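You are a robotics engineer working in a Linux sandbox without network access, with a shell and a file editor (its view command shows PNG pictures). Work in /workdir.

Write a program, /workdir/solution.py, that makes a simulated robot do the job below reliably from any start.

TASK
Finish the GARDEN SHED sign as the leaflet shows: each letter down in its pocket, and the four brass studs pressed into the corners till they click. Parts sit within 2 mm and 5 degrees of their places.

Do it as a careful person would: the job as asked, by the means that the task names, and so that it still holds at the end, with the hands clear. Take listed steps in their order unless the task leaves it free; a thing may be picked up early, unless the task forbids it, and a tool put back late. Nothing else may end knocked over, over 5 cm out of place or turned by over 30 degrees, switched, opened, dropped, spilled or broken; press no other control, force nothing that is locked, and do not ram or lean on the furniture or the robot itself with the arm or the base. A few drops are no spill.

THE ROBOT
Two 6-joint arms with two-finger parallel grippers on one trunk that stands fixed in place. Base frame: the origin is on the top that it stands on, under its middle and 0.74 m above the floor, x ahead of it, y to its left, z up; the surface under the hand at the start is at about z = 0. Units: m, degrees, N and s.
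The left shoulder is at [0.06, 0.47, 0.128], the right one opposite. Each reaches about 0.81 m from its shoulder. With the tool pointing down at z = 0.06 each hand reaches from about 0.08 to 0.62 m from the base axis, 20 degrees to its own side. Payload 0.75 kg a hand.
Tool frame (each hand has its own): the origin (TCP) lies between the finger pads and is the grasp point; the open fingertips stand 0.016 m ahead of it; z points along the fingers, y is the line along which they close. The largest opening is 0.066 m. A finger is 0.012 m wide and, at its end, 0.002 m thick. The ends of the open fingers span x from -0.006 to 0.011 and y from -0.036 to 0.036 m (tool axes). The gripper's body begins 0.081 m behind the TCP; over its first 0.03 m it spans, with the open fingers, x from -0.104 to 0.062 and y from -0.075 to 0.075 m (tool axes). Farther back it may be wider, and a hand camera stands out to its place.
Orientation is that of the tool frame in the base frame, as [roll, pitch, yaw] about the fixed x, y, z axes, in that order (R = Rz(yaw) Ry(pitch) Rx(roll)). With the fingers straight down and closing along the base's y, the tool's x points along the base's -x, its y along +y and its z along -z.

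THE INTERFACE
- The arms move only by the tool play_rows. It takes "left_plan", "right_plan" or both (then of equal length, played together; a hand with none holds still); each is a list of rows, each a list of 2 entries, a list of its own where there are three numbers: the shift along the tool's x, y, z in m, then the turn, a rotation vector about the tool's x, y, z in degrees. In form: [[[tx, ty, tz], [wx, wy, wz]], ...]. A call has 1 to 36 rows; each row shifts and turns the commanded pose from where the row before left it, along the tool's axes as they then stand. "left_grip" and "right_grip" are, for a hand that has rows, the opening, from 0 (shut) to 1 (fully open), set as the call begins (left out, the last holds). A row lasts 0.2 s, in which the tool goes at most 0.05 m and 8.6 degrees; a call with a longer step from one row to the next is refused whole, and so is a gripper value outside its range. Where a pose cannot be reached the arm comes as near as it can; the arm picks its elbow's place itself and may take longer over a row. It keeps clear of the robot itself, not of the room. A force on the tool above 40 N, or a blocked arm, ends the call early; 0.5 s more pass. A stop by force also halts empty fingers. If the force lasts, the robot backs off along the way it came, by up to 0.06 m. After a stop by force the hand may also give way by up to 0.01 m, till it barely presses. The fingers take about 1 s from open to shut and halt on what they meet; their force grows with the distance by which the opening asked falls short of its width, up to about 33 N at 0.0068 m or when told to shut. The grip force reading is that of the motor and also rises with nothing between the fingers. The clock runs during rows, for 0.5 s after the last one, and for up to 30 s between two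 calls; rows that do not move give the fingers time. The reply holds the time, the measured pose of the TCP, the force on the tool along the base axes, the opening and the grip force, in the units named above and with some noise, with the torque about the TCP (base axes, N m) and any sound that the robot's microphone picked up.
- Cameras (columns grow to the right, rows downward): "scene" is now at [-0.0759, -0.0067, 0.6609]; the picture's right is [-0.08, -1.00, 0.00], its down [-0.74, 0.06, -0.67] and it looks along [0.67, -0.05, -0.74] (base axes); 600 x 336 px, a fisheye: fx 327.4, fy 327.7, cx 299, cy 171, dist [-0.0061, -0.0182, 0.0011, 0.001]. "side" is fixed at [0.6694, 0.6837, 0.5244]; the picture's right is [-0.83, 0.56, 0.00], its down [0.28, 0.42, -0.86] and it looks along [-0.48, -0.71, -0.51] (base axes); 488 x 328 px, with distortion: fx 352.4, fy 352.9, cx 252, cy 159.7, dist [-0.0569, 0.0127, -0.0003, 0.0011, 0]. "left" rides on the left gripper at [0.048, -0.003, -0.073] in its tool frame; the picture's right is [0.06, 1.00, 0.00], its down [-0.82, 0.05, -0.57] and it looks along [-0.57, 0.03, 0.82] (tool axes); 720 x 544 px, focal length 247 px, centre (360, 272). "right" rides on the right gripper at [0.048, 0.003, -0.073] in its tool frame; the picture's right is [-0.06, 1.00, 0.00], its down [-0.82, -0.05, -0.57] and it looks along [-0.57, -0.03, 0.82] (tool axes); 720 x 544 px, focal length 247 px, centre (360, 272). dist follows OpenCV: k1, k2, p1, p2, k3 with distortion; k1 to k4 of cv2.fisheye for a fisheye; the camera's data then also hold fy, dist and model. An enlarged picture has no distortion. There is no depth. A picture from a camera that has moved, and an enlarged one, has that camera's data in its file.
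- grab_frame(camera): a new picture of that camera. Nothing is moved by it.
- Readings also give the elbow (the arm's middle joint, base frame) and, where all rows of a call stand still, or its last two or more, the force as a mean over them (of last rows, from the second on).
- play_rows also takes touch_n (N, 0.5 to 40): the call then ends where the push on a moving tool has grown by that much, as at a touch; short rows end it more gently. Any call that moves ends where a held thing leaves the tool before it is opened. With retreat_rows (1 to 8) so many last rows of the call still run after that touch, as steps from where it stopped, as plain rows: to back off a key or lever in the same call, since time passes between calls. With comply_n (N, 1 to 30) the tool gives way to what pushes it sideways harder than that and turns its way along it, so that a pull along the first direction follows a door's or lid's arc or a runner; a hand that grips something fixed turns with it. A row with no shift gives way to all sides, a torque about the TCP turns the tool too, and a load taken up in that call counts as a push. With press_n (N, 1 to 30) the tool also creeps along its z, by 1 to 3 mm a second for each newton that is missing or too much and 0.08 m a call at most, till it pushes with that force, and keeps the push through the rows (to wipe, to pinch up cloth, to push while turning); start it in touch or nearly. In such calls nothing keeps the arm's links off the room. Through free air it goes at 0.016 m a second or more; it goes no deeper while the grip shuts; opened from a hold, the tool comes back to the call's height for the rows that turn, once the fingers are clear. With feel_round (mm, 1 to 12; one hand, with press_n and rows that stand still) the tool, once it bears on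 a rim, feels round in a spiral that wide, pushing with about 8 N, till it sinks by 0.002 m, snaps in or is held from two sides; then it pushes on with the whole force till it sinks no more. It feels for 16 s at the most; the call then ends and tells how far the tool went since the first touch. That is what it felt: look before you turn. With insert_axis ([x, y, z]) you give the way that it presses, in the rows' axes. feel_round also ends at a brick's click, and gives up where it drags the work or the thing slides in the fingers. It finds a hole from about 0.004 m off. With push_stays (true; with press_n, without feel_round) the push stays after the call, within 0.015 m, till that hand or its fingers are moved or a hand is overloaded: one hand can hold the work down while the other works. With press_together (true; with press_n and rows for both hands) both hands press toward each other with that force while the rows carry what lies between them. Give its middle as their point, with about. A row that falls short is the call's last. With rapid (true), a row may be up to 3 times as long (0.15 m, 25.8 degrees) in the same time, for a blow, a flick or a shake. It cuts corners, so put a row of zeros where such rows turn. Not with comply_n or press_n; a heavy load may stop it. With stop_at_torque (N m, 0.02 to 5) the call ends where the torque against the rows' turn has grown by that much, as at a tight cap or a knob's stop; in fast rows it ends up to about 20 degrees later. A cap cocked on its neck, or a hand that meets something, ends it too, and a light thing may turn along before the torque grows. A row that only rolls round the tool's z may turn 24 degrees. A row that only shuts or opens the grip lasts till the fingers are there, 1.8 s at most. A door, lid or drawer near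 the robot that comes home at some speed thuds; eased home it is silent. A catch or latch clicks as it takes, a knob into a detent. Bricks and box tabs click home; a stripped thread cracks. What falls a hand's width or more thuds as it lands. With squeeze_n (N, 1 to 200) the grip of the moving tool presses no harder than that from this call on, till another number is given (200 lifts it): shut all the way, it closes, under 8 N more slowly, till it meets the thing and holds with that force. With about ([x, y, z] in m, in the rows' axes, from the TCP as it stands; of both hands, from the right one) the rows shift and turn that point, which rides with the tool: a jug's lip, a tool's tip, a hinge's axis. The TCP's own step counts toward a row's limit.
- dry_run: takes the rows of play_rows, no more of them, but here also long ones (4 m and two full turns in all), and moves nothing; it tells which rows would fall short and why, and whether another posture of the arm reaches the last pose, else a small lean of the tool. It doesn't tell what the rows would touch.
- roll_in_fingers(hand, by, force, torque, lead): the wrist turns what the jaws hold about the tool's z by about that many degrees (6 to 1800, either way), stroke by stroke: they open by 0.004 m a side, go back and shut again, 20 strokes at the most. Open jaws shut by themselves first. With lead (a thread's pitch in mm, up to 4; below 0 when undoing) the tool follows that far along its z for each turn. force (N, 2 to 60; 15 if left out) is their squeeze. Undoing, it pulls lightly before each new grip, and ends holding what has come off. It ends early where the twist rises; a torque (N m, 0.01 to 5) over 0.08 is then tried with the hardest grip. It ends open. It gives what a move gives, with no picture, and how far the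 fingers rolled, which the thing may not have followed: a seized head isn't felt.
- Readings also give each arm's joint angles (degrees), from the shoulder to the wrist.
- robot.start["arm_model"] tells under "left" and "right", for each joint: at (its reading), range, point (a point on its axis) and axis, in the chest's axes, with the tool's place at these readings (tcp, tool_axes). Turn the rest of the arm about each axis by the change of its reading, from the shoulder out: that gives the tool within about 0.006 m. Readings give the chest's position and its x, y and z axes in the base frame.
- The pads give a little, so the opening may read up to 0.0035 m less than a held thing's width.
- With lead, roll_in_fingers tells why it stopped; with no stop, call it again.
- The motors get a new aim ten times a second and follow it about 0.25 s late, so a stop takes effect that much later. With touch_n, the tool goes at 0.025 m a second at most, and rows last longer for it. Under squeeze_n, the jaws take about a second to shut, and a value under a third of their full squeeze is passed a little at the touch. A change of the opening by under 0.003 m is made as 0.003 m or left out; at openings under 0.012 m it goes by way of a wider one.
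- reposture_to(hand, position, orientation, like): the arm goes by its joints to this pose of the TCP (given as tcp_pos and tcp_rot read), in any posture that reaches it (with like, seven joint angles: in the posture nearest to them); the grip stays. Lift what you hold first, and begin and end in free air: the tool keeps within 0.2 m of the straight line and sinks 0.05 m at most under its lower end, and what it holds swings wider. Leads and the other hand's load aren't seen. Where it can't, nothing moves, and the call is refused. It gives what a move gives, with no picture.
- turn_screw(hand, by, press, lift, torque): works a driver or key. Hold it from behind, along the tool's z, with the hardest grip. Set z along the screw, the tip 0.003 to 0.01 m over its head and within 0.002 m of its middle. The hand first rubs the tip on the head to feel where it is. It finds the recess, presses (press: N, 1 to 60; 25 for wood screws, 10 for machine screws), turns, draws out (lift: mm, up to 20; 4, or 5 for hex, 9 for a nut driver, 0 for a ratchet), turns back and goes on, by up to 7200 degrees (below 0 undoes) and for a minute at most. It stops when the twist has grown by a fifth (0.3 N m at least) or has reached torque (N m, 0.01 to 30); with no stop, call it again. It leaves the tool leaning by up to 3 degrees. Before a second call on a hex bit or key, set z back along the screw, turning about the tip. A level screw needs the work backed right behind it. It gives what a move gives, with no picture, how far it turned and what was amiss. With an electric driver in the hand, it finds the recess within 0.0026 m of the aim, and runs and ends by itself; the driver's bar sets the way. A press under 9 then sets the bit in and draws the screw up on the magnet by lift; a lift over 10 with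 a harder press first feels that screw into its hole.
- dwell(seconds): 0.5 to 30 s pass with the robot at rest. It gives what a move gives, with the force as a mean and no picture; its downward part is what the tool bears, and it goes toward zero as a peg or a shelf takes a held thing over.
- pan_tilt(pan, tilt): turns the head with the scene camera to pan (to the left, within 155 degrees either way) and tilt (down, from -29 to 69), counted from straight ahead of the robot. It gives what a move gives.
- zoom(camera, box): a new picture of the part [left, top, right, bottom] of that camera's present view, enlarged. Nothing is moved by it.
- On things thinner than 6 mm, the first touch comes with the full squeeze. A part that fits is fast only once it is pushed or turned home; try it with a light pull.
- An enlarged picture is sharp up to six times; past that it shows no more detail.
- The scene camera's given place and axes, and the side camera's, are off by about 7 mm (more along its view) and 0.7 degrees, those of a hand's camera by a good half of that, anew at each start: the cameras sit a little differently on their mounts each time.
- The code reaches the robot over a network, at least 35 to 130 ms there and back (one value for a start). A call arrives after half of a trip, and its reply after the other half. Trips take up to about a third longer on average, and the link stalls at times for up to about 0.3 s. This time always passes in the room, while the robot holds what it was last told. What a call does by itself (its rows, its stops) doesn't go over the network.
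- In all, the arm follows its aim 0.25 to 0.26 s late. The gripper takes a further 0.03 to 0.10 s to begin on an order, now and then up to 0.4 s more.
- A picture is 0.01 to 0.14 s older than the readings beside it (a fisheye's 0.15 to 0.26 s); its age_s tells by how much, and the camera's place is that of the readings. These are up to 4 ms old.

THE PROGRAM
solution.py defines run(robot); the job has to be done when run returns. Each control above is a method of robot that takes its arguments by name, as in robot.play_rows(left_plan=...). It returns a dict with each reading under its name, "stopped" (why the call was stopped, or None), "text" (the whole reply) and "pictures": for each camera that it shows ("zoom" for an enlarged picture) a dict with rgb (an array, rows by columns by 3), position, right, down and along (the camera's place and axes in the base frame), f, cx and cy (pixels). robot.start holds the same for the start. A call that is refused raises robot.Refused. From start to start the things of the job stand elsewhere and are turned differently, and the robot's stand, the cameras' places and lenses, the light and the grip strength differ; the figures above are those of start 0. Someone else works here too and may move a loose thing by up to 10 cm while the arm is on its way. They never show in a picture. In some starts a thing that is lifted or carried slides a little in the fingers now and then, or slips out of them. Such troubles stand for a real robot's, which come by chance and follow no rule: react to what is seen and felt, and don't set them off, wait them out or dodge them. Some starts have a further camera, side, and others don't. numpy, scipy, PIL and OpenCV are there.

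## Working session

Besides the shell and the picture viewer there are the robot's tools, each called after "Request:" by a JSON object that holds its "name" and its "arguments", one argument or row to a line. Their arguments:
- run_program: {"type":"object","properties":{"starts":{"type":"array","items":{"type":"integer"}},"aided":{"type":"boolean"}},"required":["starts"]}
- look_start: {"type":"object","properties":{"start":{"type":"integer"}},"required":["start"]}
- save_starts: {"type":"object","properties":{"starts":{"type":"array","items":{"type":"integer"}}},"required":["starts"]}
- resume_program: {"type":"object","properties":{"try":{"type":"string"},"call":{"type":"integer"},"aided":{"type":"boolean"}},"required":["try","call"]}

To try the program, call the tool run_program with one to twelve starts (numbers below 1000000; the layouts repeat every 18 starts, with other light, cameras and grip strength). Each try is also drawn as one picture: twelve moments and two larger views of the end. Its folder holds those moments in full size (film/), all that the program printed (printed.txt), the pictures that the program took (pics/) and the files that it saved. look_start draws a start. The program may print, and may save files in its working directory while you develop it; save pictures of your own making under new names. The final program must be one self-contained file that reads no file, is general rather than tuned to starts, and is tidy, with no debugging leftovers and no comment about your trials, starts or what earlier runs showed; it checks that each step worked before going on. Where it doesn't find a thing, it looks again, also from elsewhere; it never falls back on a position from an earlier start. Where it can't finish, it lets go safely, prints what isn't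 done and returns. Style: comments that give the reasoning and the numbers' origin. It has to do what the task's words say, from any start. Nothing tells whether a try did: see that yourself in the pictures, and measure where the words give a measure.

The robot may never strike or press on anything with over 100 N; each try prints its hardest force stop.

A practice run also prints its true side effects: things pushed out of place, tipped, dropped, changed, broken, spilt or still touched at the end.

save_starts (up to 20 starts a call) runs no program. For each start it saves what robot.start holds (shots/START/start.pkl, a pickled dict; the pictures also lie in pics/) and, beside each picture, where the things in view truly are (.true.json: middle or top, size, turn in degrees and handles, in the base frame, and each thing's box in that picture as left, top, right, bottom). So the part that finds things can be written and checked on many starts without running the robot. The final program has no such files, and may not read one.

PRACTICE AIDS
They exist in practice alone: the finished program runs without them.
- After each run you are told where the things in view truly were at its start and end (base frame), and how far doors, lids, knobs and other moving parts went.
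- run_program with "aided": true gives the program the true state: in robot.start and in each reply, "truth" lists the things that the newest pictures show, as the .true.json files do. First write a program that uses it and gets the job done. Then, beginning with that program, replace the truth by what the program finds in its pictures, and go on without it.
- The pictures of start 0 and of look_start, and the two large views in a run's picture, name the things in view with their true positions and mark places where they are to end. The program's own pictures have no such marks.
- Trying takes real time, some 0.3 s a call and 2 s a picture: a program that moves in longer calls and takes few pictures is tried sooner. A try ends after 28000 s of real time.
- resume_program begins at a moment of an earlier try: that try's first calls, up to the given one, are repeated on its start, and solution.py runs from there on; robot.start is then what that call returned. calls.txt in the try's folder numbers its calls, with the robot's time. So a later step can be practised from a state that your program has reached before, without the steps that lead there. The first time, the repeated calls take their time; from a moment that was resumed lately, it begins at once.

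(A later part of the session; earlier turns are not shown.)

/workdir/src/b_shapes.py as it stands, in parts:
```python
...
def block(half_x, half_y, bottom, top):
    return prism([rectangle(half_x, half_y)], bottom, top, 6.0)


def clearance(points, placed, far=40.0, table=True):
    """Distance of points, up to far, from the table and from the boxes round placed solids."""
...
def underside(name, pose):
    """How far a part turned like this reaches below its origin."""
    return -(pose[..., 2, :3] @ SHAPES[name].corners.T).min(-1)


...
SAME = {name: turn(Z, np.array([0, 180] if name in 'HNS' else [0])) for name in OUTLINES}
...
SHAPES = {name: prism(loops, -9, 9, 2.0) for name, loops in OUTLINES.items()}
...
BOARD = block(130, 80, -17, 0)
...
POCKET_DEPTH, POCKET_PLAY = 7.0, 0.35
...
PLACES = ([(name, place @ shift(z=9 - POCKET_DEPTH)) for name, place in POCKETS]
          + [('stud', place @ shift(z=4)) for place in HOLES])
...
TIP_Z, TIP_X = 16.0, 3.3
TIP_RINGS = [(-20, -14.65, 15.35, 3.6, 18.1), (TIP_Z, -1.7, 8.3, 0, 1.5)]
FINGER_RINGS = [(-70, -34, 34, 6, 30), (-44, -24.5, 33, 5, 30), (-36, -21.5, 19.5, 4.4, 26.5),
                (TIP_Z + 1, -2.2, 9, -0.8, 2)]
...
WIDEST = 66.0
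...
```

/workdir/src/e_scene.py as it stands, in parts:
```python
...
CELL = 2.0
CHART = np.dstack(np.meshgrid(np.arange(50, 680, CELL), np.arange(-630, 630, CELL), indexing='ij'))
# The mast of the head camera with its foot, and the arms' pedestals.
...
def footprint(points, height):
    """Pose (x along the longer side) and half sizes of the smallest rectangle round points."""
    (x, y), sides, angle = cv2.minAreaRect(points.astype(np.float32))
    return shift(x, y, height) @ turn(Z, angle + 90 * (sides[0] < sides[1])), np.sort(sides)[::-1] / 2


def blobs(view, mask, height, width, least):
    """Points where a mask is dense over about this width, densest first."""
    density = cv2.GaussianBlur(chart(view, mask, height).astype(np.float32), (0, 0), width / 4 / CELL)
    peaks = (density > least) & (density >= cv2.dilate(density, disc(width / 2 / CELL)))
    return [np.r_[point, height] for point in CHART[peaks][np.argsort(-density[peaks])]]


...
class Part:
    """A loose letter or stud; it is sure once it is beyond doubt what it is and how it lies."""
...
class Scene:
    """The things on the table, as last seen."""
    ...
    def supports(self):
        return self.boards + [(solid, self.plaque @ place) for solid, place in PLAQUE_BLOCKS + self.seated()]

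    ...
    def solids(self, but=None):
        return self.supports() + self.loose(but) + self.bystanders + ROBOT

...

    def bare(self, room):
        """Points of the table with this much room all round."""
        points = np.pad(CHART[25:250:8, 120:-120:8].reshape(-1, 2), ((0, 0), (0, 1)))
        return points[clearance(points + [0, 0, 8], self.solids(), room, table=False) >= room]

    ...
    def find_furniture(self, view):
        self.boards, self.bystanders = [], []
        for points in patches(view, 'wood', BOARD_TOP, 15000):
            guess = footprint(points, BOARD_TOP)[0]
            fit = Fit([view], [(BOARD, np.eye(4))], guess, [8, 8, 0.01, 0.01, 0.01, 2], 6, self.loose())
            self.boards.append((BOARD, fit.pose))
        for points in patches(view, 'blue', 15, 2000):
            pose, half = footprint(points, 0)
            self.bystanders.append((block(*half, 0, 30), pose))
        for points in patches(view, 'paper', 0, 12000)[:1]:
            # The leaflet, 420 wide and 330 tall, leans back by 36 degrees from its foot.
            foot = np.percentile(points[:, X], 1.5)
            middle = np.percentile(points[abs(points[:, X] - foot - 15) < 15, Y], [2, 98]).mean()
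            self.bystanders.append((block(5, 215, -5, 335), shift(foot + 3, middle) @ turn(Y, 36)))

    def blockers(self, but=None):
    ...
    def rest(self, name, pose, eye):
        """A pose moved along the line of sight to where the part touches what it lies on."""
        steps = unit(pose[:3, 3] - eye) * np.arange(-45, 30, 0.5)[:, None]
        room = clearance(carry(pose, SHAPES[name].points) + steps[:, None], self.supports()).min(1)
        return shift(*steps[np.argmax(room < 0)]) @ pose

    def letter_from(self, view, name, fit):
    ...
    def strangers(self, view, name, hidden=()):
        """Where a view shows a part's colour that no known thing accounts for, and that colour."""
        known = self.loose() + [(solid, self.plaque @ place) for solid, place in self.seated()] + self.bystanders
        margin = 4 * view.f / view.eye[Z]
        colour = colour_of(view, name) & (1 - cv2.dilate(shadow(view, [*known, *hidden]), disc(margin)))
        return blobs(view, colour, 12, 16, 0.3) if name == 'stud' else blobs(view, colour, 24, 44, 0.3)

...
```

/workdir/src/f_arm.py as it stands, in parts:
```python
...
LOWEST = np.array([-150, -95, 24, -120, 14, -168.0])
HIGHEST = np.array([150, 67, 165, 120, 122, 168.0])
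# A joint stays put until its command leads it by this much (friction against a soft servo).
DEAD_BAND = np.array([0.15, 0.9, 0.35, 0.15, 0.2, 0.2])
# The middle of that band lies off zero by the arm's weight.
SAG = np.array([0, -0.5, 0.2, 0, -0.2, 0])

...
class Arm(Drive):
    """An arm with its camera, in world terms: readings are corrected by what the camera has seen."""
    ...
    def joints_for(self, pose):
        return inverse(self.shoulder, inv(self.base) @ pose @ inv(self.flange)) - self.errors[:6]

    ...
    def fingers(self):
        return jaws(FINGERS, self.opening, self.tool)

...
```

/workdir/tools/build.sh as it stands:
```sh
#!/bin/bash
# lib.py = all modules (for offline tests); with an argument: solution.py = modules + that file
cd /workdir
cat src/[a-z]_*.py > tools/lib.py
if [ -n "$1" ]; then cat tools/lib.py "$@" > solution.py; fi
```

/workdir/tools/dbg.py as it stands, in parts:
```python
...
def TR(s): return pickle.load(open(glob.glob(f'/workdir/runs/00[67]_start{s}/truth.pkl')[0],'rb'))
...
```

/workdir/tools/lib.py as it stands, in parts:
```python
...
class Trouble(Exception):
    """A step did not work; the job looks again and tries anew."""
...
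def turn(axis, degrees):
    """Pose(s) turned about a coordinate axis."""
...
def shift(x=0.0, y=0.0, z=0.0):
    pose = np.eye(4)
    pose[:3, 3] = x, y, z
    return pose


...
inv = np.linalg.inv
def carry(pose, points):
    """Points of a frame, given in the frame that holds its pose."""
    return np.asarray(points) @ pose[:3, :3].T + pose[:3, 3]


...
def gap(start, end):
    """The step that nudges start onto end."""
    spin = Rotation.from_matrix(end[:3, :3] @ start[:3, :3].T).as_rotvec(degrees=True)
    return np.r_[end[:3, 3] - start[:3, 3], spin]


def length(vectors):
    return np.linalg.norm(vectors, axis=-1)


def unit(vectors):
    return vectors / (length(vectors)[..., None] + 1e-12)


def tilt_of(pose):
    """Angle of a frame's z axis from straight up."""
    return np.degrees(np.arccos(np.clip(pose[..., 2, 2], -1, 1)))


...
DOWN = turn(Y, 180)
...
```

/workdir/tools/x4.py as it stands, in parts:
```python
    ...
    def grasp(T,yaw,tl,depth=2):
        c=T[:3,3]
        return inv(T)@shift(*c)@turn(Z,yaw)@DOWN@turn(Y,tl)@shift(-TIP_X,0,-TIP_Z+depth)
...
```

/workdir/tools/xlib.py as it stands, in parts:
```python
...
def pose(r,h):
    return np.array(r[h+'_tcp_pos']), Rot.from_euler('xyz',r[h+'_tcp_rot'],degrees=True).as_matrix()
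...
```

View /workdir/v/a.png

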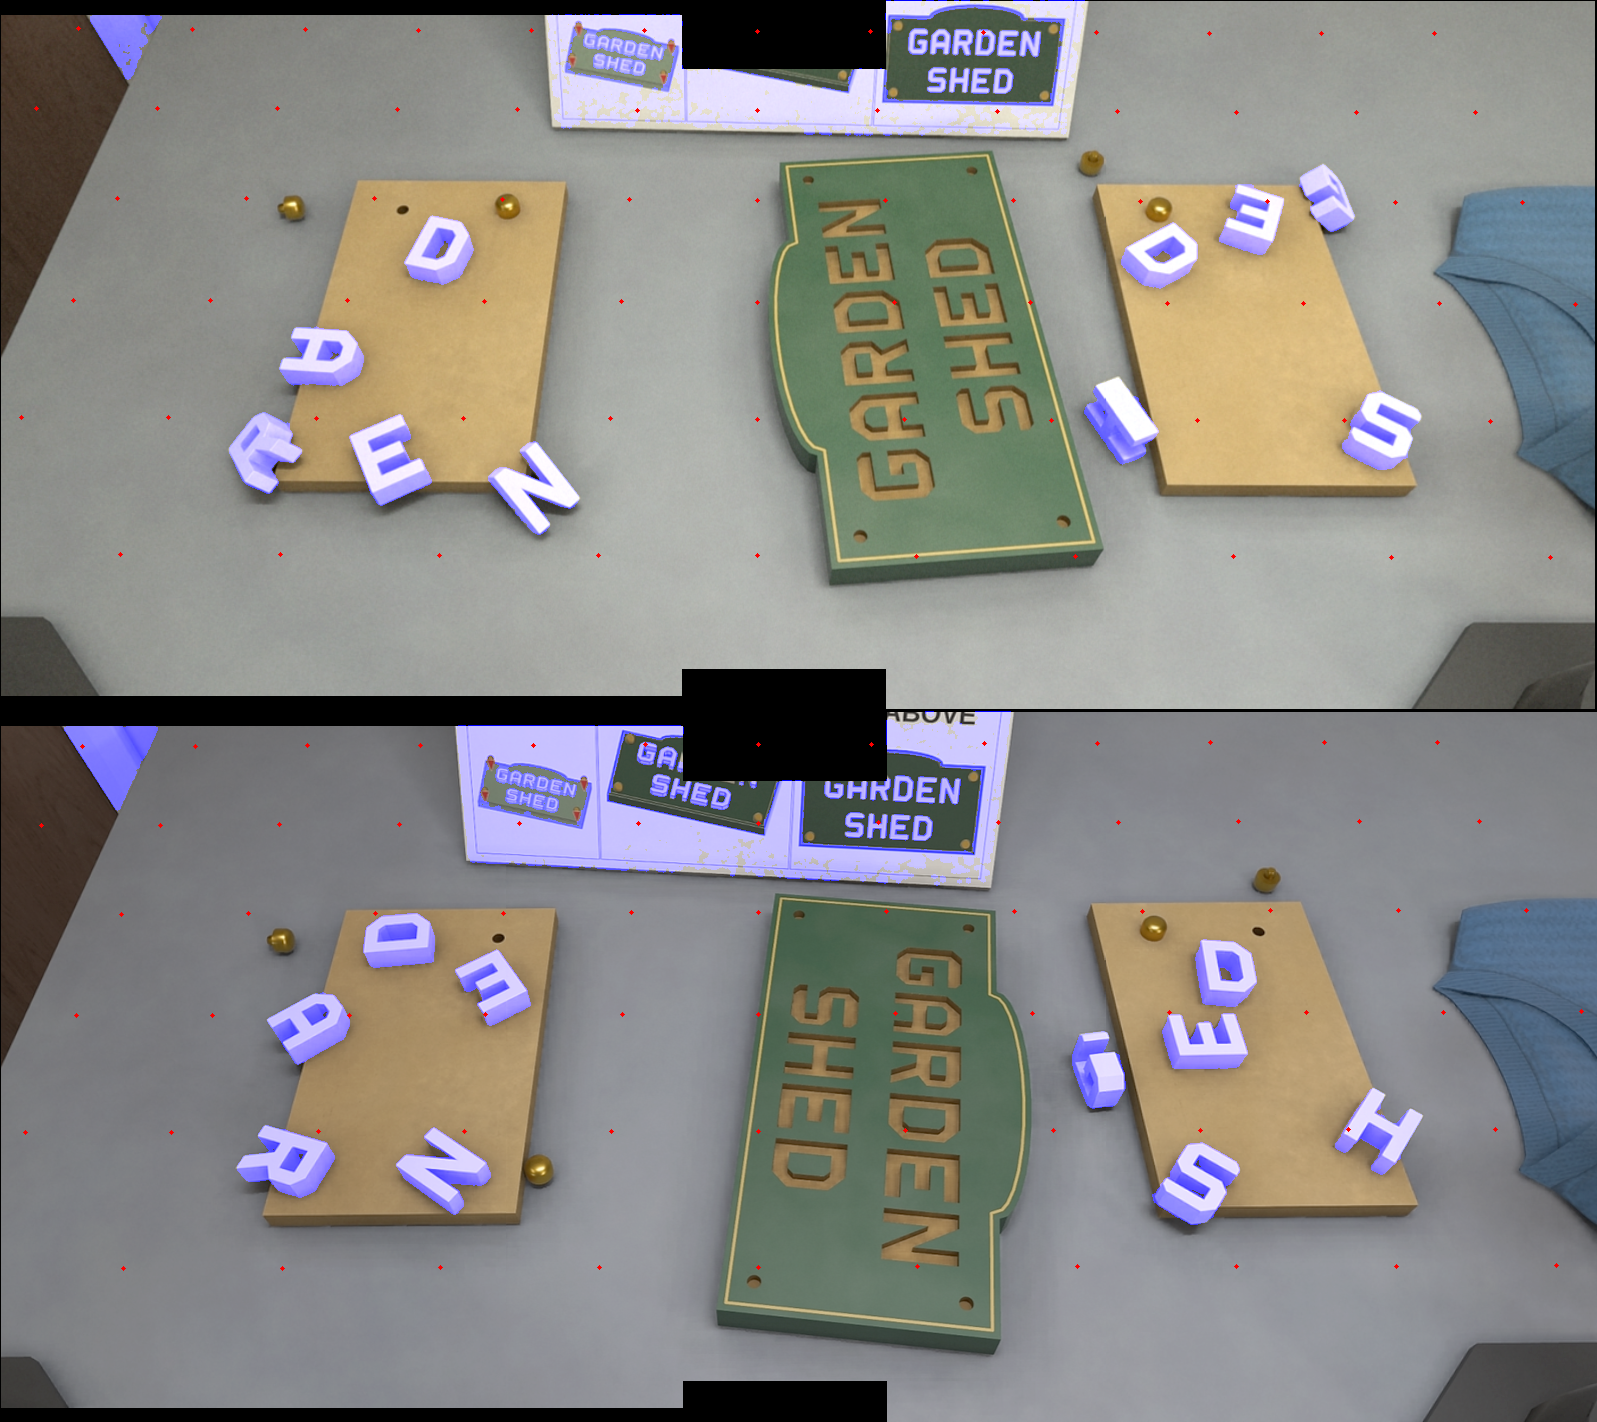

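```bash
cd /workdir && python - <<'EOF'
p='/workdir/src/e_scene.py';s=open(p).read()
s=s.replace("np.arange(-630, 630, CELL)","np.arange(-620, 520, CELL)")
s=s.replace('''    return [np.r_[point, height] for point in CHART[peaks][np.argsort(-density[peaks])]]
''','''    points = []
    for point in CHART[peaks][np.argsort(-density[peaks])]:
        if all(length(point - other[:2]) > width / 2 for other in points):
            points.append(np.r_[point, height])
    return points
''')
s=s.replace('''        points = np.pad(CHART[25:250:8, 120:-120:8].reshape(-1, 2), ((0, 0), (0, 1)))
''','''        points = np.array([(x, y, 0) for x in range(100, 550, 15) for y in range(-390, 391, 15)])
''')
s=s.replace('''            pose, half = footprint(points, 0)
            self.bystanders.append((block(*half, 0, 30), pose))
''','''            # Cloth, with folds up to 30 high; strips follow its outline better than one box.
            for strip in np.array_split(points, 8):
                self.bystanders.append((block(*np.ptp(strip, axis=0) / 2 + 1, 0, 30),
                                        shift(*(strip.min(0) + strip.max(0)) / 2)))
''')
s=s.replace('''            foot = np.percentile(points[:, X], 1.5)
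            middle = np.percentile(points[abs(points[:, X] - foot - 15) < 15, Y], [2, 98]).mean()
            self.bystanders.append((block(5, 215, -5, 335), shift(foot + 3, middle) @ turn(Y, 36)))
''','''            foot = np.median([points[points[:, Y] == y, X].min() for y in np.unique(points[:, Y])])
            middle = np.percentile(points[abs(points[:, X] - foot - 25) < 15, Y], [2, 98]).mean()
            self.bystanders.append((block(6, 215, -5, 335), shift(foot, middle) @ turn(Y, 36)))
''')
s=s.replace('''        steps = unit(pose[:3, 3] - eye) * np.arange(-45, 30, 0.5)[:, None]
        room = clearance(carry(pose, SHAPES[name].points) + steps[:, None], self.supports()).min(1)
        return shift(*steps[np.argmax(room < 0)]) @ pose
''','''        steps = unit(pose[:3, 3] - eye) * np.arange(-35, 35, 0.25)[:, None]
        points = carry(pose, SHAPES[name].points) + steps[:, None]
        misfit = abs(clearance(points, self.supports()).min(1)) + 0.04 * length(steps)
        if tilt_of(pose) > 15:
            # What leans or stands most likely has its foot on the table.
            misfit += np.minimum(abs(points[..., Z].min(1)), 3)
        return shift(*steps[misfit.argmin()]) @ pose
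''')
s=s.replace("blobs(view, colour, 12, 16, 0.3)","blobs(view, colour, 12, 18, 0.42)")
open(p,'w').write(s)
EOF
tools/build.sh; python tools/t.py
```

```text
18 3.5s plq [-6.77 -0.46 -0.43] boards 2 by 9  emax 1.0
19 2.9s plq [10.14  6.06  0.01] boards 2 by 9  emax 1.7
20 3.0s plq [-7.02 -0.98 -0.29] boards 2 by 9  emax 2.2
21 2.9s plq [-1.92 14.64  0.55] boards 2 by 9  emax 3.7
22 2.9s plq [-3.93 -9.48  0.03] boards 2 by 9  emax 1.4
23 3.2s plq [-2.17 -3.72 -0.65] boards 2 by 9  EXTRA D [650.12 529.62  23.64] EXTRA D [697.18 534.88  19.23] emax 3.3
24 2.7s plq [-0.53 -2.62  0.52] boards 2 by 9  emax 3.4
25 2.9s plq [ 1.9  -9.3   0.56] boards 2 by 9  emax 2.7
26 2.7s plq [14.36  0.15  0.76] boards 2 by 9  emax 3.1
27 2.5s plq [ 5.06 -3.04  0.24] boards 2 by 9  emax 3.7
28 2.5s plq [ 9.27 13.18  0.64] boards 2 by 9  emax 2.1
29 2.9s plq [-10.28  -7.34  -0.62] boards 2 by 9  EXTRA D [654.74 529.16  19.92] EXTRA E [680.53 533.27  23.09] emax 0.8
30 2.5s plq [-18.31   3.97   0.6 ] boards 2 by 9  emax 1.0
31 2.7s plq [ 4.97 -4.04  0.05] boards 2 by 9  WRONG S->G emax 0.6
32 3.2s plq [ 1.78 -0.45  0.6 ] boards 2 by 9  emax 1.9
33 2.9s plq [ 3.82 -4.34  0.9 ] boards 2 by 9  emax 2.5
34 3.0s plq [-5.41 12.55  0.8 ] boards 2 by 9  emax 2.0
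35 2.8s plq [-2.01 -1.09 -0.69] boards 2 by 9  emax 3.5
```

```bash
cd /workdir && cut -c1-230 runs/011_start37/printed.txt | head -50; cut -c1-200 runs/010_start36/printed.txt | head -40
```

```text
tips True [-4.07  1.49  4.06  0.29 -0.    0.11]
stud [-0.99 -1.35 -1.98] 0.92
err [-0.1  -0.41 -0.02 -0.06 -0.01 -0.07]
shut [ 0.09 -0.71 -0.12] w 16.5 gf 30.3 F [2.5, 0.5, 10.0] 
shut: held [ 0.37 -0.84 -0.9  -0.33  0.39 -0.11] sc 0.96
pulled w 16.5 gf 29.7 F [0.2, -0.7, -4.1] 
lift: held [-0.06  0.    0.18 -0.42 -1.37 -0.06] sc 0.91
hover: held [ 0.36  0.01 -0.6   0.05  0.51 -0.32] sc 0.96 pl 0.81 peg [-1.47  0.25 18.52] tilt 0.5
 at3 [-0.44 -0.33  3.57]
 down -3 [-0.17 -0.03 -2.28] w 16.5 gf 30.1 F [-0.5, 1.0, 1.9] 
 down -6 [-0.1  -0.16 -5.51] w 16.5 gf 30.1 F [1.2, 1.0, 6.2] 
 down -9 [ 0.01  0.16 -5.6 ] w 16.5 gf 29.5 F [2.8, 0.3, 12.2] 
 down -13 [-0.05  0.47 -6.9 ] w 16.5 gf 30.4 F [1.9, -3.2, 18.4] 
 down -18 [-0.01  0.57 -6.96] w 16.5 gf 29.6 F [-2.6, -6.2, 23.4] 
down: held [-0.18 -0.04 -0.83  0.04  0.42 -0.  ] sc 0.97 pl 0.78 peg [ 0.27  0.33 -6.11] tilt 0.8
open: held [ 0.23  0.04  0.01  0.14 -0.54  0.2 ] sc 0.95 pl 0.78 peg [ 0.31  0.23 -6.  ] tilt 0.4
 press 4 [-0.29 -0.01  3.58] w 0.0 gf 23.5 F [0.4, 0.4, 1.8] 
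 press -2 [0.02 0.99 1.  ] w 0.0 gf 23.5 F [-0.7, -1.3, 8.5] 
 press -5 [0.23 1.69 0.42] w 0.0 gf 24.4 F [0.3, -1.0, 15.5] 
 press -8 [-0.08  0.48  0.03] w 0.0 gf 23.9 F [-1.2, -3.2, 19.7] heard: snap
 press -11 [-0.18  0.48  0.04] w 0.0 gf 23.6 F [-1.7, -6.0, 22.9] 
tips True [-0.95 -2.11 -2.94  0.01 -0.25  0.12]
cal [ 2.73  2.52  4.07  1.59  0.39 -2.74] 0.81 500
cal [-0.85  0.66 -0.94 -0.14 -0.05 -0.08] 0.83 500
cal [ 0.49 -0.46  0.17  0.07 -0.29 -0.04] 0.8 500
cal [ 0.36  0.47  0.    0.    0.03 -0.04] 0.87 500
[ 0.05 -0.05  0.08 -0.5   1.   -2.37  0.17  0.12  0.04  0.07  0.06 -0.05  2.55  0.58 -0.05  0.04 -0.01  0.2 ]
grasp -1.200918634406019 34 20
letter [ 0.22  0.07 -0.24  0.21 -0.11 -0.25] 0.7936947002671174
err [0.12 1.02 0.1  0.28 0.19 0.09]
err [ 0.56 -0.57  0.83 -0.36 -0.4   0.07] w 47.9 gf 0.0 F [0.8, 0.6, 3.3] right joints allow a turn about the tool's z of: [200.0, -140.0]
shut [ 0.47 -0.57 -0.26 -0.42 -0.28  0.04] w 33.1 gf 30.0 F [4.0, 3.1, 9.6] right joints allow a turn about the tool's z of: [200.0, -140.0]
lifted w 33.1 gf 30.3 F [-0.2, -0.7, -3.4] right joints allow a turn about the tool's z of: [200.0, -140.0]
lift: held [-0.11 -0.63  0.23  0.21 -0.28  0.02] sc 0.76
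hover: held [-0.03 -0.08 -0.09 -0.09  0.17  0.07] sc 0.86 pl 0.86 rel [ 3.17 -0.49  9.16  0.1  -1.69 -0.41]
 at9 [ 0.99 -0.44  1.45 -0.27 -1.02  0.06]
 at3 [ 0.62 -0.11 -0.47 -0.24 -0.55 -0.16]
 down [ 0.2   0.18 -4.57 -0.   -0.01 -0.03] w 33.1 gf 29.9 F [3.7, 9.8, 0.3] right joints allow a turn about the tool's z of: [280.0, -60.0]
down0: held [-0.06  0.05  0.09 -0.25 -0.12 -0.02] sc 0.85 pl 0.77 rel [-0.22  0.1  -4.41 -0.18 -0.18 -0.09]
 at9 [ 0.1   1.66  9.42  0.23  0.08 -0.3 ]
 at3 [-0.32  0.59  6.02  0.24  0.27 -0.32]
 down [ 0.26 -0.36 -4.87  0.25  0.26  0.1 ] w 33.1 gf 29.7 F [8.0, 13.4, 0.5] right joints allow a turn about the tool's z of: [280.0, -60.0]
down1: held [ 0.45 -0.09 -0.3   0.62  2.76  0.12] sc 0.79 pl 0.78 rel [ 0.17 -0.09 -4.65  3.05  0.84  0.23]
 at9 [ 2.88 -1.29  8.41 -0.3  -0.68 -0.27]
 at3 [ 1.07 -0.36  4.33  0.03 -0.23  0.01]
 down [ 0.24 -0.3  -0.2   0.09  0.62 -0.18] w 33.1 gf 30.3 F [6.1, 11.4, 1.7] right joints allow a turn about the tool's z of: [290.0, -60.0]
down2: held [-0.16  0.03  0.15 -0.22 -0.53 -0.06] sc 0.78 pl 0.80 rel [ 0.51 -0.44 -0.11 -0.42  0.43 -0.22]
 spiral [-1.12  1.69 -0.77  0.56  0.2   0.32] w 33.1 gf 30.8 F [-1.1, -2.3, 8.0] right joints allow a turn about the tool's z of: [290.0, -60.0]
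search2: held [ 0.13  0.01 -0.52 -0.03  0.01 -0.06] sc 0.86 pl 0.84 rel [-0.83  1.74 -0.24  0.59  0.11  0.29]
 at9 [-1.49 -0.69 18.07  0.33  0.89 -0.29]
 at3 [ 0.14 -1.52  4.53  0.31  0.12 -0.22]
 down [-0.33 -2.18  0.22  0.31  0.31  0.16] w 33.1 gf 30.6 F [6.7, 10.1, 4.0] right joints allow a turn about the tool's z of: [290.0, -60.0]
down3: held [ 0.09 -0.   -0.12 -0.03  0.27 -0.02] sc 0.86 pl 0.81 rel [-0.64 -2.19 -0.02  0.5   0.3   0.19]
Traceback (most recent call last):
  File "solution.py", line 671, in run
    try: trial(robot)
         ~~~~~^^^^^^^
```

```bash
cd /workdir && cat > tools/t2.py <<'EOF'
from dbg import *
for d in sorted(glob.glob('/workdir/runs/011_*')):
    C=pickle.load(open(d+'/ctl.pkl','rb'));print(d)
    for c in C:
        p=np.vstack([c['q0'],c['path']]);dq=p[-1]-p[max(-4,-len(p))]
        if c['free']: print('q',c['got'][:5].round(0),'dq',(p[-1]-p[0])[1:3].round(1),'last',dq[1:3].round(2),'lead',(c['cmd']-c['got']).round(2),'miss',(p[-1]-c['got']).round(2))
EOF
python tools/t2.py | head -48
```

```text
/workdir/runs/011_start36
q [ 52.  -2. 112.  -0.  52.] dq [27.2 -3.7] last [10.05 -5.98] lead [ 0.1   0.26 -1.24  0.18 -0.17 -0.29] miss [-0.05 -0.14 -1.09  0.03  0.23 -0.09]
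q [51. 38. 49.  1. 93.] dq [ 39.6 -62.4] last [  8.11 -14.19] lead [-0.05 -0.42 -0.64  0.05  0.07 -0.33] miss [ 0.11 -0.75  0.01 -0.12  0.01 -0.08]
q [50. 23. 77. 22. 84.] dq [-15.7  27.7] last [-0.97  1.78] lead [-0.09 -2.51  0.36  0.33 -0.39  0.28] miss [ 0.02 -0.89  0.05  0.23 -0.11  0.12]
q [ 53.  22.  78. -21.  84.] dq [-1.1  0.4] last [-0.4   1.96] lead [ 0.19 -2.25 -0.02 -0.34 -0.18 -0.05] miss [ 0.03 -0.19 -0.35 -0.23  0.16  0.21]
q [ 33.  54.  30.  -2. 125.] dq [ 42.6 -66.3] last [ 2.54 -3.64] lead [ -2.72  10.34 -19.56   2.95  12.67 -27.55] miss [ -2.63  10.66 -18.84   2.78  12.59 -27.4 ]
q [ 30.  59.  32.  -3. 118.] dq [ 17.  -18.8] last [ 4.74 -1.96] lead [ -0.18  12.49 -22.16   4.21  13.59 -24.7 ] miss [  0.41  12.31 -20.94   3.59  13.59 -24.04]
q [ 30.  61.  32.  -2. 117.] dq [ 8.2 -9.8] last [ 4.59 -5.82] lead [  0.4    6.73 -11.49   3.91   8.52 -24.53] miss [  0.37   6.05  -9.82   2.93   7.69 -23.47]
q [ 30.  59.  38.  -2. 113.] dq [ 2.3 -0.8] last [ 1.17 -0.4 ] lead [  0.53   5.25  -8.26   3.82   7.19 -24.99] miss [  0.32   4.06  -6.22   2.46   5.87 -23.56]
q [ 33.  51.  40. -10. 117.] dq [-0.8 -6.1] last [-0.35 -4.41] lead [ -2.82   1.64  -7.18   4.8    3.49 -27.13] miss [ -1.73   2.81  -4.77   3.6    1.72 -25.33]
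q [ 70.  14. 114. -35.  46.] dq [-73.2 108.5] last [-2.07  3.1 ] lead [ -6.71 -36.88  32.8   40.95 -27.13   0.32] miss [ -7.06 -36.22  34.33  39.25 -28.56   1.78]
/workdir/runs/011_start37
q [ 55.  -2. 111.   0.  52.] dq [26.9 -3.5] last [ 9.52 -5.88] lead [ 0.26  0.05 -0.89 -0.11 -0.3  -0.01] miss [ 0.11 -0.35 -0.74 -0.26  0.1   0.19]
q [55. 39. 48.  0. 95.] dq [ 40.6 -64.2] last [  8.49 -14.88] lead [-0.16 -0.21 -0.98  0.09  0.38 -0.18] miss [-0.04 -0.44 -0.46  0.07  0.35 -0.08]
q [54. 23. 77. 21. 86.] dq [-16.   28.5] last [-0.98  1.82] lead [-0.1  -2.24 -0.29  0.33  0.13  0.18] miss [ 0.04 -0.65 -0.54  0.28  0.39 -0.04]
q [ 56.  23.  76. -22.  86.] dq [-0.6 -0.6] last [-0.31  1.78] lead [ 0.25 -2.38 -0.08 -0.41 -0.03 -0.12] miss [ 0.04 -0.46 -0.06 -0.28  0.03  0.04]
q [22. 22. 80. -0. 79.] dq [-1.6  3.7] last [ 1.25 -0.92] lead [-0.36 -0.03 -1.05  0.42 -0.04 -0.45] miss [-0.25  0.24 -0.15  0.3   0.01 -0.31]
q [22. 25. 86. -0. 70.] dq [3.6 6.5] last [2.02 2.89] lead [-0.21 -0.16 -0.07  0.29 -0.16 -0.22] miss [ 0.03 -0.01  0.02  0.01 -0.12  0.08]
q [22. 27. 88. -0. 66.] dq [1.4 2.2] last [1.19 1.83] lead [-0.18 -0.17 -0.01  0.2  -0.23 -0.04] miss [ 0.04 -0.01  0.07 -0.08 -0.12  0.21]
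q [22. 27. 89. -0. 64.] dq [0.8 0.8] last [0.69 0.64] lead [ 0.2  -0.13 -0.11 -0.14 -0.14  0.13] miss [ 0.02  0.04 -0.06  0.07  0.02 -0.08]
q [22. 25. 84. -0. 73.] dq [-2.8 -3.6] last [-1.79 -2.5 ] lead [ 0.18 -2.69 -0.51 -0.    0.08  0.05] miss [-0.02 -0.6   0.46 -0.03 -0.17  0.22]
q [72. 19. 89.  1. 73.] dq [-4.9  5.2] last [ 3.91 -6.45] lead [ 0.37 -0.08 -0.94 -0.16  0.37  0.54] miss [ 0.18  0.21 -0.2  -0.42  0.2   0.31]
q [72. 21. 92.  0. 69.] dq [2.  2.4] last [1.72 2.01] lead [ 0.23 -0.18 -0.04 -0.31 -0.11  0.22] miss [-0.05  0.01 -0.03 -0.03  0.04 -0.16]
q [72. 22. 93. -0. 67.] dq [0.7 0.9] last [0.73 0.89] lead [ 0.16 -0.13 -0.16 -0.05  0.09 -0.13] miss [-0.09  0.05 -0.13  0.25  0.22 -0.43]
q [72. 23. 93. -0. 66.] dq [0.5 0.3] last [0.45 0.28] lead [-0.26 -0.13 -0.13  0.31 -0.08 -0.52] miss [-0.07  0.02 -0.04  0.21 -0.06 -0.39]
q [72. 20. 91.  0. 70.] dq [-3.1 -3.4] last [-1.45 -1.84] lead [-0.05 -2.34 -0.85 -0.1   0.21  0.02] miss [ 0.01 -0.03  0.04  0.02 -0.1   0.03]
q [72. 21. 93. -0. 67.] dq [1. 2.] last [0.95 2.02] lead [ 0.18  0.03 -0.2  -0.14  0.04  0.45] miss [-0.    0.18 -0.1  -0.02  0.12  0.45]
q [72. 22. 93. -0. 66.] dq [0.8 0.6] last [0.54 0.38] lead [ 0.18 -0.28  0.11 -0.2  -0.4   0.19] miss [-0.   -0.22  0.26 -0.08 -0.38 -0.03]
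q [72. 19. 90. -0. 72.] dq [-2.4 -4.4] last [-2.44 -4.42] lead [ 0.15 -2.1  -1.04 -0.09  0.4   0.42] miss [-0.03  0.24 -0.21  0.07  0.2   0.21]
/workdir/runs/011_start38
q [ 51.  -2. 111.  -0.  52.] dq [27.  -3.5] last [ 9.93 -5.85] lead [-0.02 -0.16 -0.72  0.42 -0.47 -0.7 ] miss [-0.17 -0.56 -0.57  0.27 -0.07 -0.5 ]
q [52. 39. 48. -3. 94.] dq [ 40.5 -63.7] last [  8.43 -14.74] lead [ 0.13 -0.37 -0.69 -0.19  0.16 -0.02] miss [ 0.07 -0.48 -0.25 -0.11  0.18  0.44]
q [51. 24. 76. 19. 85.] dq [-15.8  28.3] last [-0.97  1.81] lead [-0.03 -2.64  0.36  0.47 -0.32  0.12] miss [ 0.15 -0.98  0.01  0.21  0.07 -0.06]
q [ 53.  24.  76. -25.  85.] dq [-0.8 -0.2] last [-0.37  1.9 ] lead [ 0.15 -2.54 -0.1  -0.22 -0.15 -0.39] miss [ 0.01 -0.39 -0.45 -0.14  0.2  -0.14]
q [ 28.   9. 102. -15.  51.] dq [-15.2  26.1] last [-4.11  8.18] lead [-0.09 -2.41  0.22  0.08 -0.48 -0.17] miss [ 0.01 -0.06  0.1  -0.25 -0.22 -0.29]
q [ 29.  12. 110. -19.  39.] dq [3.4 8.4] last [2.01 3.91] lead [ 0.04 -0.55  0.56  0.19 -0.61 -0.3 ] miss [-0.1  -0.06  0.38  0.4  -0.24 -0.28]
q [ 28.  15. 110. -19.  36.] dq [ 3.4 -0.2] last [ 2.82 -0.17] lead [-0.01 -0.35 -0.63 -0.27 -0.31  0.06] miss [ 0.12  0.17 -0.08 -0.26  0.17  0.32]
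q [ 27.  17. 110. -20.  35.] dq [ 1.7 -0.3] last [ 1.43 -0.27] lead [ 0.   -0.04 -0.61 -0.61 -0.41  0.4 ] miss [ 0.07  0.39 -0.02 -0.47 -0.01  0.56]
q [ 27.  11. 106. -16.  43.] dq [-3.8 -3.2] last [-2.46 -2.24] lead [ 0.12 -2.27 -0.88 -0.11  0.53  0.06] miss [-0.04 -0.02 -0.28 -0.24  0.47  0.38]
q [ 80.  17.  97. -25.  65.] dq [ 4.8 -9.3] last [ 5.19 -7.61] lead [ 0.4  -0.54 -0.4  -0.75  0.24  0.52] miss [ 0.27 -0.29  0.34 -0.31 -0.05  0.31]
q [ 81.  18.  99. -27.  60.] dq [1.8 2.8] last [1.55 2.27] lead [ 0.28 -0.39  0.4  -0.46 -0.29  0.16] miss [ 0.02 -0.    0.04  0.13  0.01 -0.21]
q [ 80.  19. 101. -27.  58.] dq [0.8 0.9] last [0.84 0.95] lead [-0.11 -0.28  0.03 -0.05 -0.03 -0.18] miss [-0.15  0.11 -0.35  0.47  0.27 -0.44]
q [ 80.  20. 101. -27.  58.] dq [0.6 0. ] last [0.57 0.03] lead [ 0.01 -0.35  0.17 -0.17 -0.32  0.14] miss [ 0.04 -0.02 -0.03 -0.25 -0.16  0.35]
q [ 80.  17.  99. -27.  60.] dq [-3.6 -3.1] last [-1.7  -1.68] lead [ 0.15 -2.33 -0.98 -0.26  0.56  0.21] miss [ 0.15 -0.01 -0.33 -0.22  0.26  0.26]
```

```bash
cd /workdir && sed -i 's/np.arange(-620, 520, CELL)/np.arange(-620, 504, CELL)/' src/e_scene.py && python - <<'EOF'
p='/workdir/src/f_arm.py';s=open(p).read()
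s=s.replace("DEAD_BAND = np.array([0.15, 0.9, 0.35, 0.15, 0.2, 0.2])","DEAD_BAND = np.array([0.15, 1.1, 0.5, 0.2, 0.2, 0.2])")
s=s.replace("SAG = np.array([0, -0.5, 0.2, 0, -0.2, 0])","SAG = np.array([0, -1.3, -0.45, 0, -0.05, 0])")
open(p,'w').write(s)
EOF
cat > src/g_plan.py <<'EOF'


# ---------------------------------------------------------------- choosing grasps and ways

def hand_hull():
    """Points on the outside of the shut hand, and to which side each moves as the jaws open."""
    points = []
    for rings, heights in ((TIP_RINGS, (16, 12, 7, 1, -8, -20)), (FINGER_RINGS, (-36, -46, -58, -70))):
        rings = np.array(rings)
        for z in heights:
            x0, x1, inner, outer = (np.interp(z, rings[:, 0], rings[:, k]) for k in range(1, 5))
            points += [(x0, outer, z), (x1, outer, z), ((x0 + x1) / 2, outer, z), (x0, inner, z), (x1, inner, z)]
    # The body as the task gives it, the camera and the wrist, each with 5 mm to spare.
    body = [(x, 81, z) for x in np.linspace(-109, 67, 8) for z in (-76, -135)]
    body += [(x, y, -76) for x in (-109, 67) for y in (12, 46)] + [(x, 20, -65) for x in (30, 72)]
    body += [(x, 40, -135) for x in (-120, 75)] + [(x, 50, -230) for x in (-60, 60)]
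    hull = np.array(points + body)
    sides = np.r_[np.ones(len(points)), np.zeros(len(body))]
    return np.vstack([hull, hull * [1, -1, 1]]), np.r_[sides, -sides][:, None] * [0, 0.5, 0]


HULL, SPREAD = hand_hull()


def hand_room(tools, openings, solids):
    """For each tool pose, the least distance between the hand and anything else."""
    points = (HULL + np.reshape(openings, (-1, 1, 1)) * SPREAD) @ tools[:, :3, :3].transpose(0, 2, 1)
    return clearance(points + tools[:, None, :3, 3], solids).min(1)


# Where a letter has flat sides right opposite each other: (width across, offset from its middle,
# cost). Off its middle, or where the two flats only just meet, the hold is second best.
GRIPS = {
    'A': [(34, -3, 0), (46, -7.5, 0.9), (46, 7.5, 0.9)],
    'D': [(34, 0, 0), (46, -3, 0)],
    'E': [(46, 0, 0), (34, -18.5, 0.6), (34, 18.5, 0.6)],
    'G': [(46, 0, 0), (34, -5, 0)],
    'H': [(34, 0, 0), (46, -12.5, 0.3), (46, 12.5, 0.3)],
    'N': [(34, 0, 0), (46, -12.5, 0.3), (46, 12.5, 0.3)],
    'R': [(34, 8.5, 0.1), (46, -12.5, 0.3)],
    'S': [(46, 0, 0)],
    'stud': [(18, 0, 0)],
}
# The jaws come up to a part this much wider than it is, from this far back.
GAPE, STANDOFF = 10.0, 36.0


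def grasps_of(name):
    """Tool poses in a part's frame, pitched all round the closing line, with their widths and costs."""
    found = []
    for width, offset, cost in GRIPS[name]:
        across = turn(Z, 90 * (width == 34))
        for pitch in range(-180, 180, 8):
            sin, cos = np.sin(np.radians(pitch)), np.cos(np.radians(pitch))
            tip = [offset - 2 * sin, 0, -2 * cos]
            if name != 'stud' and abs(cos) > 0.6:
                # The tip's lower corner stays 2.5 above the plaque when the letter is in its pocket.
                tip[Z] = np.sign(cos) * (POCKET_DEPTH - 9 + 2.5 + 5 * abs(sin))
            for roll in (0, 180):
                tool = across @ shift(*tip) @ turn(Y, pitch) @ turn(Z, roll) @ DOWN @ shift(-TIP_X, 0, -TIP_Z)
                found.append((tool, width, cost))
    return [np.array(column) for column in zip(*found)]


def releases_of(name):
    """Ways to set a part down, as (its turn, the index of the way it then rests, cost)."""
    if name == 'stud':
        # By its profile it rolls back onto its side from up to 110 degrees, and onto its peg from 62.
        ways = [(0, 0, 0.5), (48, 1, 0), (-48, 2, 0), (90, 3, 0), (-90, 4, 0), (98, 3, 0.15), (-98, 4, 0.15),
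                (54, 1, 0.05), (-54, 2, 0.05), (36, 1, 0.1), (-36, 2, 0.1)]
        return [(turn(Y, tilt), rest, cost) for tilt, rest, cost in ways]
    # A letter falls flat from under 62 degrees, and back onto its side from 28 degrees off it.
    ways = [(0, 0, 0), (90, 1, 0.2), (-90, 2, 0.2), (104, 1, 0.5), (-104, 2, 0.5)]
    return ([(turn(Y, tilt), rest, cost) for tilt, rest, cost in ways]
            + [(turn(axis, tilt), 0, abs(tilt) / 60) for axis in (X, Y) for tilt in (20, -20, 40, -40)])


def strain(arm, tools, openings, solids, shunned=()):
    """How awkward tool poses are, from about 0 (upright, free, well in reach) to infinite."""
    costs = np.full(len(tools), np.inf)
    lean = 180 - tilt_of(tools)
    able = np.flatnonzero(lean < 54)
    joints = np.array([arm.joints_for(poses) for poses in
                       (tools[able], tools[able] @ shift(z=-STANDOFF), shift(z=45) @ tools[able])])
    margins = np.minimum(joints - LOWEST, HIGHEST - joints).min(0)
    able, margins = able[margins.min(1) > 0], margins[margins.min(1) > 0]
    if len(able):
        room = hand_room(tools[able], np.broadcast_to(openings, len(tools))[able], solids)
        # The boxes are a little larger than the things in them, so a graze is dear but not ruled out.
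        costs[able] = np.where(room > -2, 2.5 * np.exp(-room.clip(-2) / 1.6), np.inf)
        costs[able] += (lean[able] / 44) ** 2 + np.exp(-margins / [5, 5, 10, 5, 5, 4]) @ [1, 1, 2, 1, 1, 0.5]
    for pose in shunned:
        alike = (tools[:, :3, :3] * pose[:3, :3]).sum((1, 2)) > 2.85
        costs += 1.0 * (alike & (length(tools[:, :3, 3] - pose[:3, 3]) < 15))
    return costs


class Route:
    """The cheapest way to bring a part to one of some places, if need be by way of the table.

    Setting it down and taking it anew turns it over, or passes it to the other arm.
    """
    REGRASP = 1.8

    def __init__(self, scene, arms, part, places, shunned):
        self.scene, self.arms, self.part, self.shunned = scene, arms, part, shunned
        self.grasps, self.widths, self.fuss = grasps_of(part.name)
        self.solids = scene.solids(part)
        self.ends = [(k, PLACES[k][1] @ same) for k in places for same in SAME[part.name]]
        # The last 3 mm needn't be in the fingers.
        self.goals = np.array([scene.plaque @ shift(z=3) @ seat for _, seat in self.ends])
        self.onward = {arm: self.costs(arm, self.goals, self.grasps, self.widths + 6).min(0) for arm in arms}
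        self.stages = self.values = None

    def costs(self, arm, poses, grasps, openings):
        """Strain for each pose of the part (rows) and each grasp (columns)."""
        tools = (poses[:, None] @ grasps).reshape(-1, 4, 4)
        return strain(arm, tools, np.tile(openings, len(poses)), self.solids, self.shunned).reshape(len(poses), -1)

    def weigh_stages(self):
        """Find what it still costs from each way of setting the part down on a bare spot."""
        name = self.part.name
        bare = self.scene.bare(50, self.part)
        # Near the robot, where both arms reach or one of them can lean every way.
        spots = np.unique([length(bare - (135, y, 0)).argmin() for y in (0, 70, -70, 150, -150)])
        turns, rests, extra = (np.array(column) for column in zip(*releases_of(name)))
        turns = turn(Z, np.arange(0, 360, 24))[:, None] @ turns
        turns[..., 2, 3] = underside(name, turns)
        stages = np.array([shift(*bare[spot]) @ turns for spot in spots])
        touch = {arm: np.array([self.costs(arm, poses.reshape(-1, 4, 4), self.grasps, self.widths + GAPE)
                                for poses in stages]).reshape(-1, len(rests), len(self.grasps)) for arm in self.arms}
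        for _ in range(4):
            values = np.min([(touch[arm] + self.fuss + self.onward[arm]).min(2) for arm in self.arms], 0)
            values = values[:, rests] + extra + self.REGRASP
            for arm in self.arms:
                self.onward[arm] = np.minimum(self.onward[arm], (touch[arm] + values[..., None]).min((0, 1)))
        self.stages, self.values = stages.reshape(-1, 4, 4), values.ravel()

    def first(self):
        """Cost, arm, the part's pose, and grasp and width for taking it."""
        starts = self.part.pose @ SAME[self.part.name]
        takes = [self.costs(arm, starts, self.grasps, self.widths + GAPE) + self.fuss for arm in self.arms]
        totals = np.array([take + self.onward[arm] for take, arm in zip(takes, self.arms)])
        if totals.min() > np.min(takes) + self.REGRASP + 0.4:
            self.weigh_stages()
            totals = np.array([take + self.onward[arm] for take, arm in zip(takes, self.arms)])
        a, s, g = np.unravel_index(totals.argmin(), totals.shape)
        return totals.min(), self.arms[a], starts[s], self.grasps[g], self.widths[g]

    def next(self, arm, grasp, width, finish=True):
        """For the part as it is truly held: (place, pose in the plaque) or (None, pose on the table)."""
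        direct = self.costs(arm, self.goals, grasp[None], [width + 6])[:, 0] + (0 if finish else np.inf)
        if direct.min() > self.REGRASP + 0.4:
            if self.stages is None:
                self.weigh_stages()
            staged = self.costs(arm, self.stages, grasp[None], [width + GAPE])[:, 0] + np.minimum(self.values, 30)
            if staged.min() < direct.min():
                return None, self.stages[staged.argmin()]
        if direct.min() == np.inf:
            raise Trouble(f'the {self.part.name} can go nowhere as it is held')
        return self.ends[direct.argmin()]


# Tool poses at the origin, pointing down or leaning, in every roll.
STANCES = np.array([turn(Z, way) @ turn(Y, lean) @ turn(Z, roll - way) @ DOWN for lean in (0, 12, 24, 36)
                    for way in range(0, 360, 30 if lean else 360) for roll in range(0, 360, 30)])


def easiest(arm, tools, costs):
    """The tool pose with the least cost, counting in the way there."""
    costs = costs + abs(arm.joints_for(tools) - arm.joints).max(1) / 200
    return costs.min(), tools[costs.argmin()]


def vantage(arm, solids, point, toward, distance):
    """Cost and tool pose for the hand's camera to see a point from about the direction toward."""
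    # This line of sight passes well clear of the fingers.
    sight = unit(np.array([-0.2, 0, 1]))
    tools = shift(*point) @ STANCES @ shift(*-arm.mount[:3, 3] - distance * sight)
    back = -tools[:, :3, :3] @ sight
    hidden = clearance(point + back[:, None] * np.array([[22], [35], [50]]), solids, 12).min(1)
    costs = strain(arm, shift(z=-20) @ tools, WIDEST, solids) + 14 * (1 - back @ unit(toward)) + (12 - hidden) / 6
    return easiest(arm, tools, costs)
EOF
python - <<'EOF'
p='/workdir/src/e_scene.py';s=open(p).read()
s=s.replace("def bare(self, room):","def bare(self, room, but=None):").replace("self.solids(), room, table=False","self.solids(but), room, table=False")
open(p,'w').write(s)
EOF
tools/build.sh
cat >> tools/dbg.py <<'EOF'
class FakeRobot:
    start=pickle.load(open('/workdir/shots/0/start.pkl','rb'))
def load_scene(s):
    import lib
    lib.Gallery=lambda:None
    d=pickle.load(open(f'/tmp/sc{s}.pkl','rb'));sc=Scene(None);sc.plaque=d['plaque'];sc.boards=[(BOARD,p) for p in d['boards']]
    sc.bystanders=[(block(h[0],h[1],m[2]-h[2],m[2]+h[2]),p) for h,m,p in d['by']]
    sc.parts=[Part(*p) for p in d['parts'] if p[0]!='stud' and p[1][0,3]<620]
    for t in TR(s):
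        if 'stud' in t['name']:
            R=turn(Z,t['yaw'])@turn(Y,t['tilt']);c=carry(inv(d['W']),np.array(t['centre'])*1000)
            c=c+1.25*R[:3,2];c[2]=21 if c[2]>15 else underside('stud',R)
            sc.parts.append(Part('stud',shift(*c)@R,True))
    return sc
EOF
cat > tools/t2.py <<'EOF'
from dbg import *
arms=[Arm(FakeRobot,h) for h in('left','right')]
for s in map(int,sys.argv[1:]):
    sc=load_scene(s);t0=time.time();out=[];n=0
    if s==31:
        for p in sc.parts:
            if p.name=='G' and p.point[0]>500: p.name='S'
    for ks in [[1],[0],[2],[5],[3],[4],[7],[6],[8],[9]]+[[10,11,12,13]]*4:
        ks=[k for k in ks if k not in sc.filled];name=PLACES[ks[0]][0]
        R=[Route(sc,arms,p,ks,[]) for p in sc.parts if p.name==name];F=[r.first() for r in R]
        i=np.argmin([f[0] for f in F]);r,f=R[i],F[i];part=r.part;txt=f'{name}{tilt_of(part.pose):.0f}[{f[0]:.1f}]'
        for it in range(5):
            cost,arm,pose,g,w=f
            if cost==np.inf: txt+=' INF';sc.filled.add(ks[0]);break
            k,to=r.next(arm,g,w);n+=1
            T=(to if k is None else sc.plaque@to)@g
            txt+=f' {arm.name[0]}{w}:{180-tilt_of(pose@g):.0f}/{hand_room((pose@g)[None],w+10,r.solids)[0]:.0f}>{180-tilt_of(T):.0f}'+(f'e{arm.joints_for(T)[2]:.0f}' if arm.joints_for(T)[2]<42 else '')
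            if k is not None: sc.filled.add(k);break
            j=np.argmin([length(gap(to,q)) for q in r.stages]);rel=releases_of(name);rest=rel[j%len(rel)][1]
            part.pose=r.stages[j-j%len(rel)+rest];r=Route(sc,arms,part,ks,[]);f=r.first()
        sc.parts.remove(part);out.append(txt)
    print(s,f'{time.time()-t0:.0f}s n={n}',' | '.join(out),flush=True)
EOF
(python tools/t2.py 18 19 20 21 22 23 24 25 26 > /tmp/p1.txt 2>&1 &  python tools/t2.py 27 28 29 30 31 32 33 34 35 > /tmp/p2.txt 2>&1; wait); cat /tmp/p1.txt /tmp/p2.txt
```

```text
Still running in the background as job /tmp/bash_jobs.1000/91ec231e6d6c (pid 3561).
```

```bash
cat /tmp/p1.txt /tmp/p2.txt; top -bn1 | head -12
```

```text
18 241s n=18 A0[0.7] l34:4/9>4 | G0[0.9] r46:20/9>20 | R0[1.0] l46:20/10>20 | N43[2.7] l46:7/11>16 r34:4/10>4 | D0[0.2] r46:4/9>4 | E31[1.1] r46:31/4>4 | H34[0.5] r34:19/13>20 | S0[0.3] r46:4/10>4 | E0[0.6] l46:20/9>20 | D0[1.1] l46:28/9>28 | stud0[1.0] r18:4/2>4 | stud90[5.3] l18:21/1>30 l18:28/5>20 | stud180[7.4] r18:32/3>50 r18:46/4>44 | stud180[7.5] l18:32/2>50 l18:46/4>44
19 99s n=15 A0[0.3] l34:12/10>12 | G0[0.1] r46:4/10>4 | R0[0.9] l34:12/10>12 | N0[0.6] l34:20/10>20 | D0[0.2] r46:4/9>4 | E0[0.6] r46:12/9>12 | H0[0.1] r34:4/9>4 | S0[0.2] r46:4/10>4 | E0[1.9] l34:20/10>20 | D0[2.1] l34:28/10>28 | stud0[0.7] r18:12/3>12 | stud0[1.1] r18:4/2>4 | stud0[1.9] l18:12/1>12 | stud180[7.3] l18:40/3>42 r18:46/4>44
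27 194s n=19 A0[0.9] l34:20/10>20 | G43[2.7] r46:23/10>20 l46:12/10>12 | R0[1.6] l46:28/9>28 | N0[2.0] l34:4/9>4 r34:4/10>4 | D0[0.2] r46:4/9>4 | E0[0.2] r46:4/10>4 | H0[0.2] r34:4/10>4 | S0[0.3] r46:12/10>12 | E0[1.1] l46:28/9>28 | D0[2.0] l34:4/9>4 r46:4/10>4 | stud0[0.3] r18:4/6>4 | stud0[1.1] r18:4/2>4 | stud90[3.7] l18:6/5>30 l18:28/5>20 | stud180[7.3] l18:32/4>50 l18:46/4>44
28 204s n=18 A0[0.1] l34:4/9>4 | G0[2.0] r34:4/9>4 l46:4/10>4 | R0[0.5] l46:4/10>4 | N0[0.8] l46:12/10>12 | D0[0.2] l46:4/10>4 | E0[0.2] r46:4/10>4 | H0[0.6] r46:12/9>12 | S0[0.9] r46:20/9>20 | E0[0.1] l46:4/10>4 | D0[0.1] r46:4/10>4 | stud0[1.1] r18:4/2>4 | stud90[3.4] l18:22/5>14 l18:28/5>20 | stud90[3.4] l18:14/6>22 r18:28/5>20 | stud90[4.7] r18:14/4>46 l18:28/5>20
top - 21:38:59 up 10:33,  0 users,  load average: 3.99, 3.42, 1.99
Tasks: 84 total, 3 running, 81 sleep, 0 d-sleep, 0 stopped, 0 zombie
%Cpu(s):100.0 us,  0.0 sy,  0.0 ni,  0.0 id,  0.0 wa,  0.0 hi,  0.0 si,  0.0 st 
MiB Mem :   3984.7 total,   3323.5 free,    584.8 used,    298.1 buff/cache     
MiB Swap:      0.0 total,      0.0 free,      0.0 used.   3399.9 avail Mem 

  PID USER      PR  NI    VIRT    RES    SHR S  %CPU  %MEM     TIME+ COMMAND
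 3573 agent     20   0  582292 208340  52232 R 121.1   5.1   9:35.75 python3.13
 3572 agent     20   0  542524 166396  52012 R  77.5   4.1   9:37.36 python3.13
 2422 root      20   0       0      0      0 I   4.8   0.0   0:09.16 kdamond.0
    1 root      10 -10   65584  13348   9956 S   0.0   0.3   1:06.68 process_a+
    2 root      20   0       0      0      0 S   0.0   0.0   0:00.00 kthreadd
```

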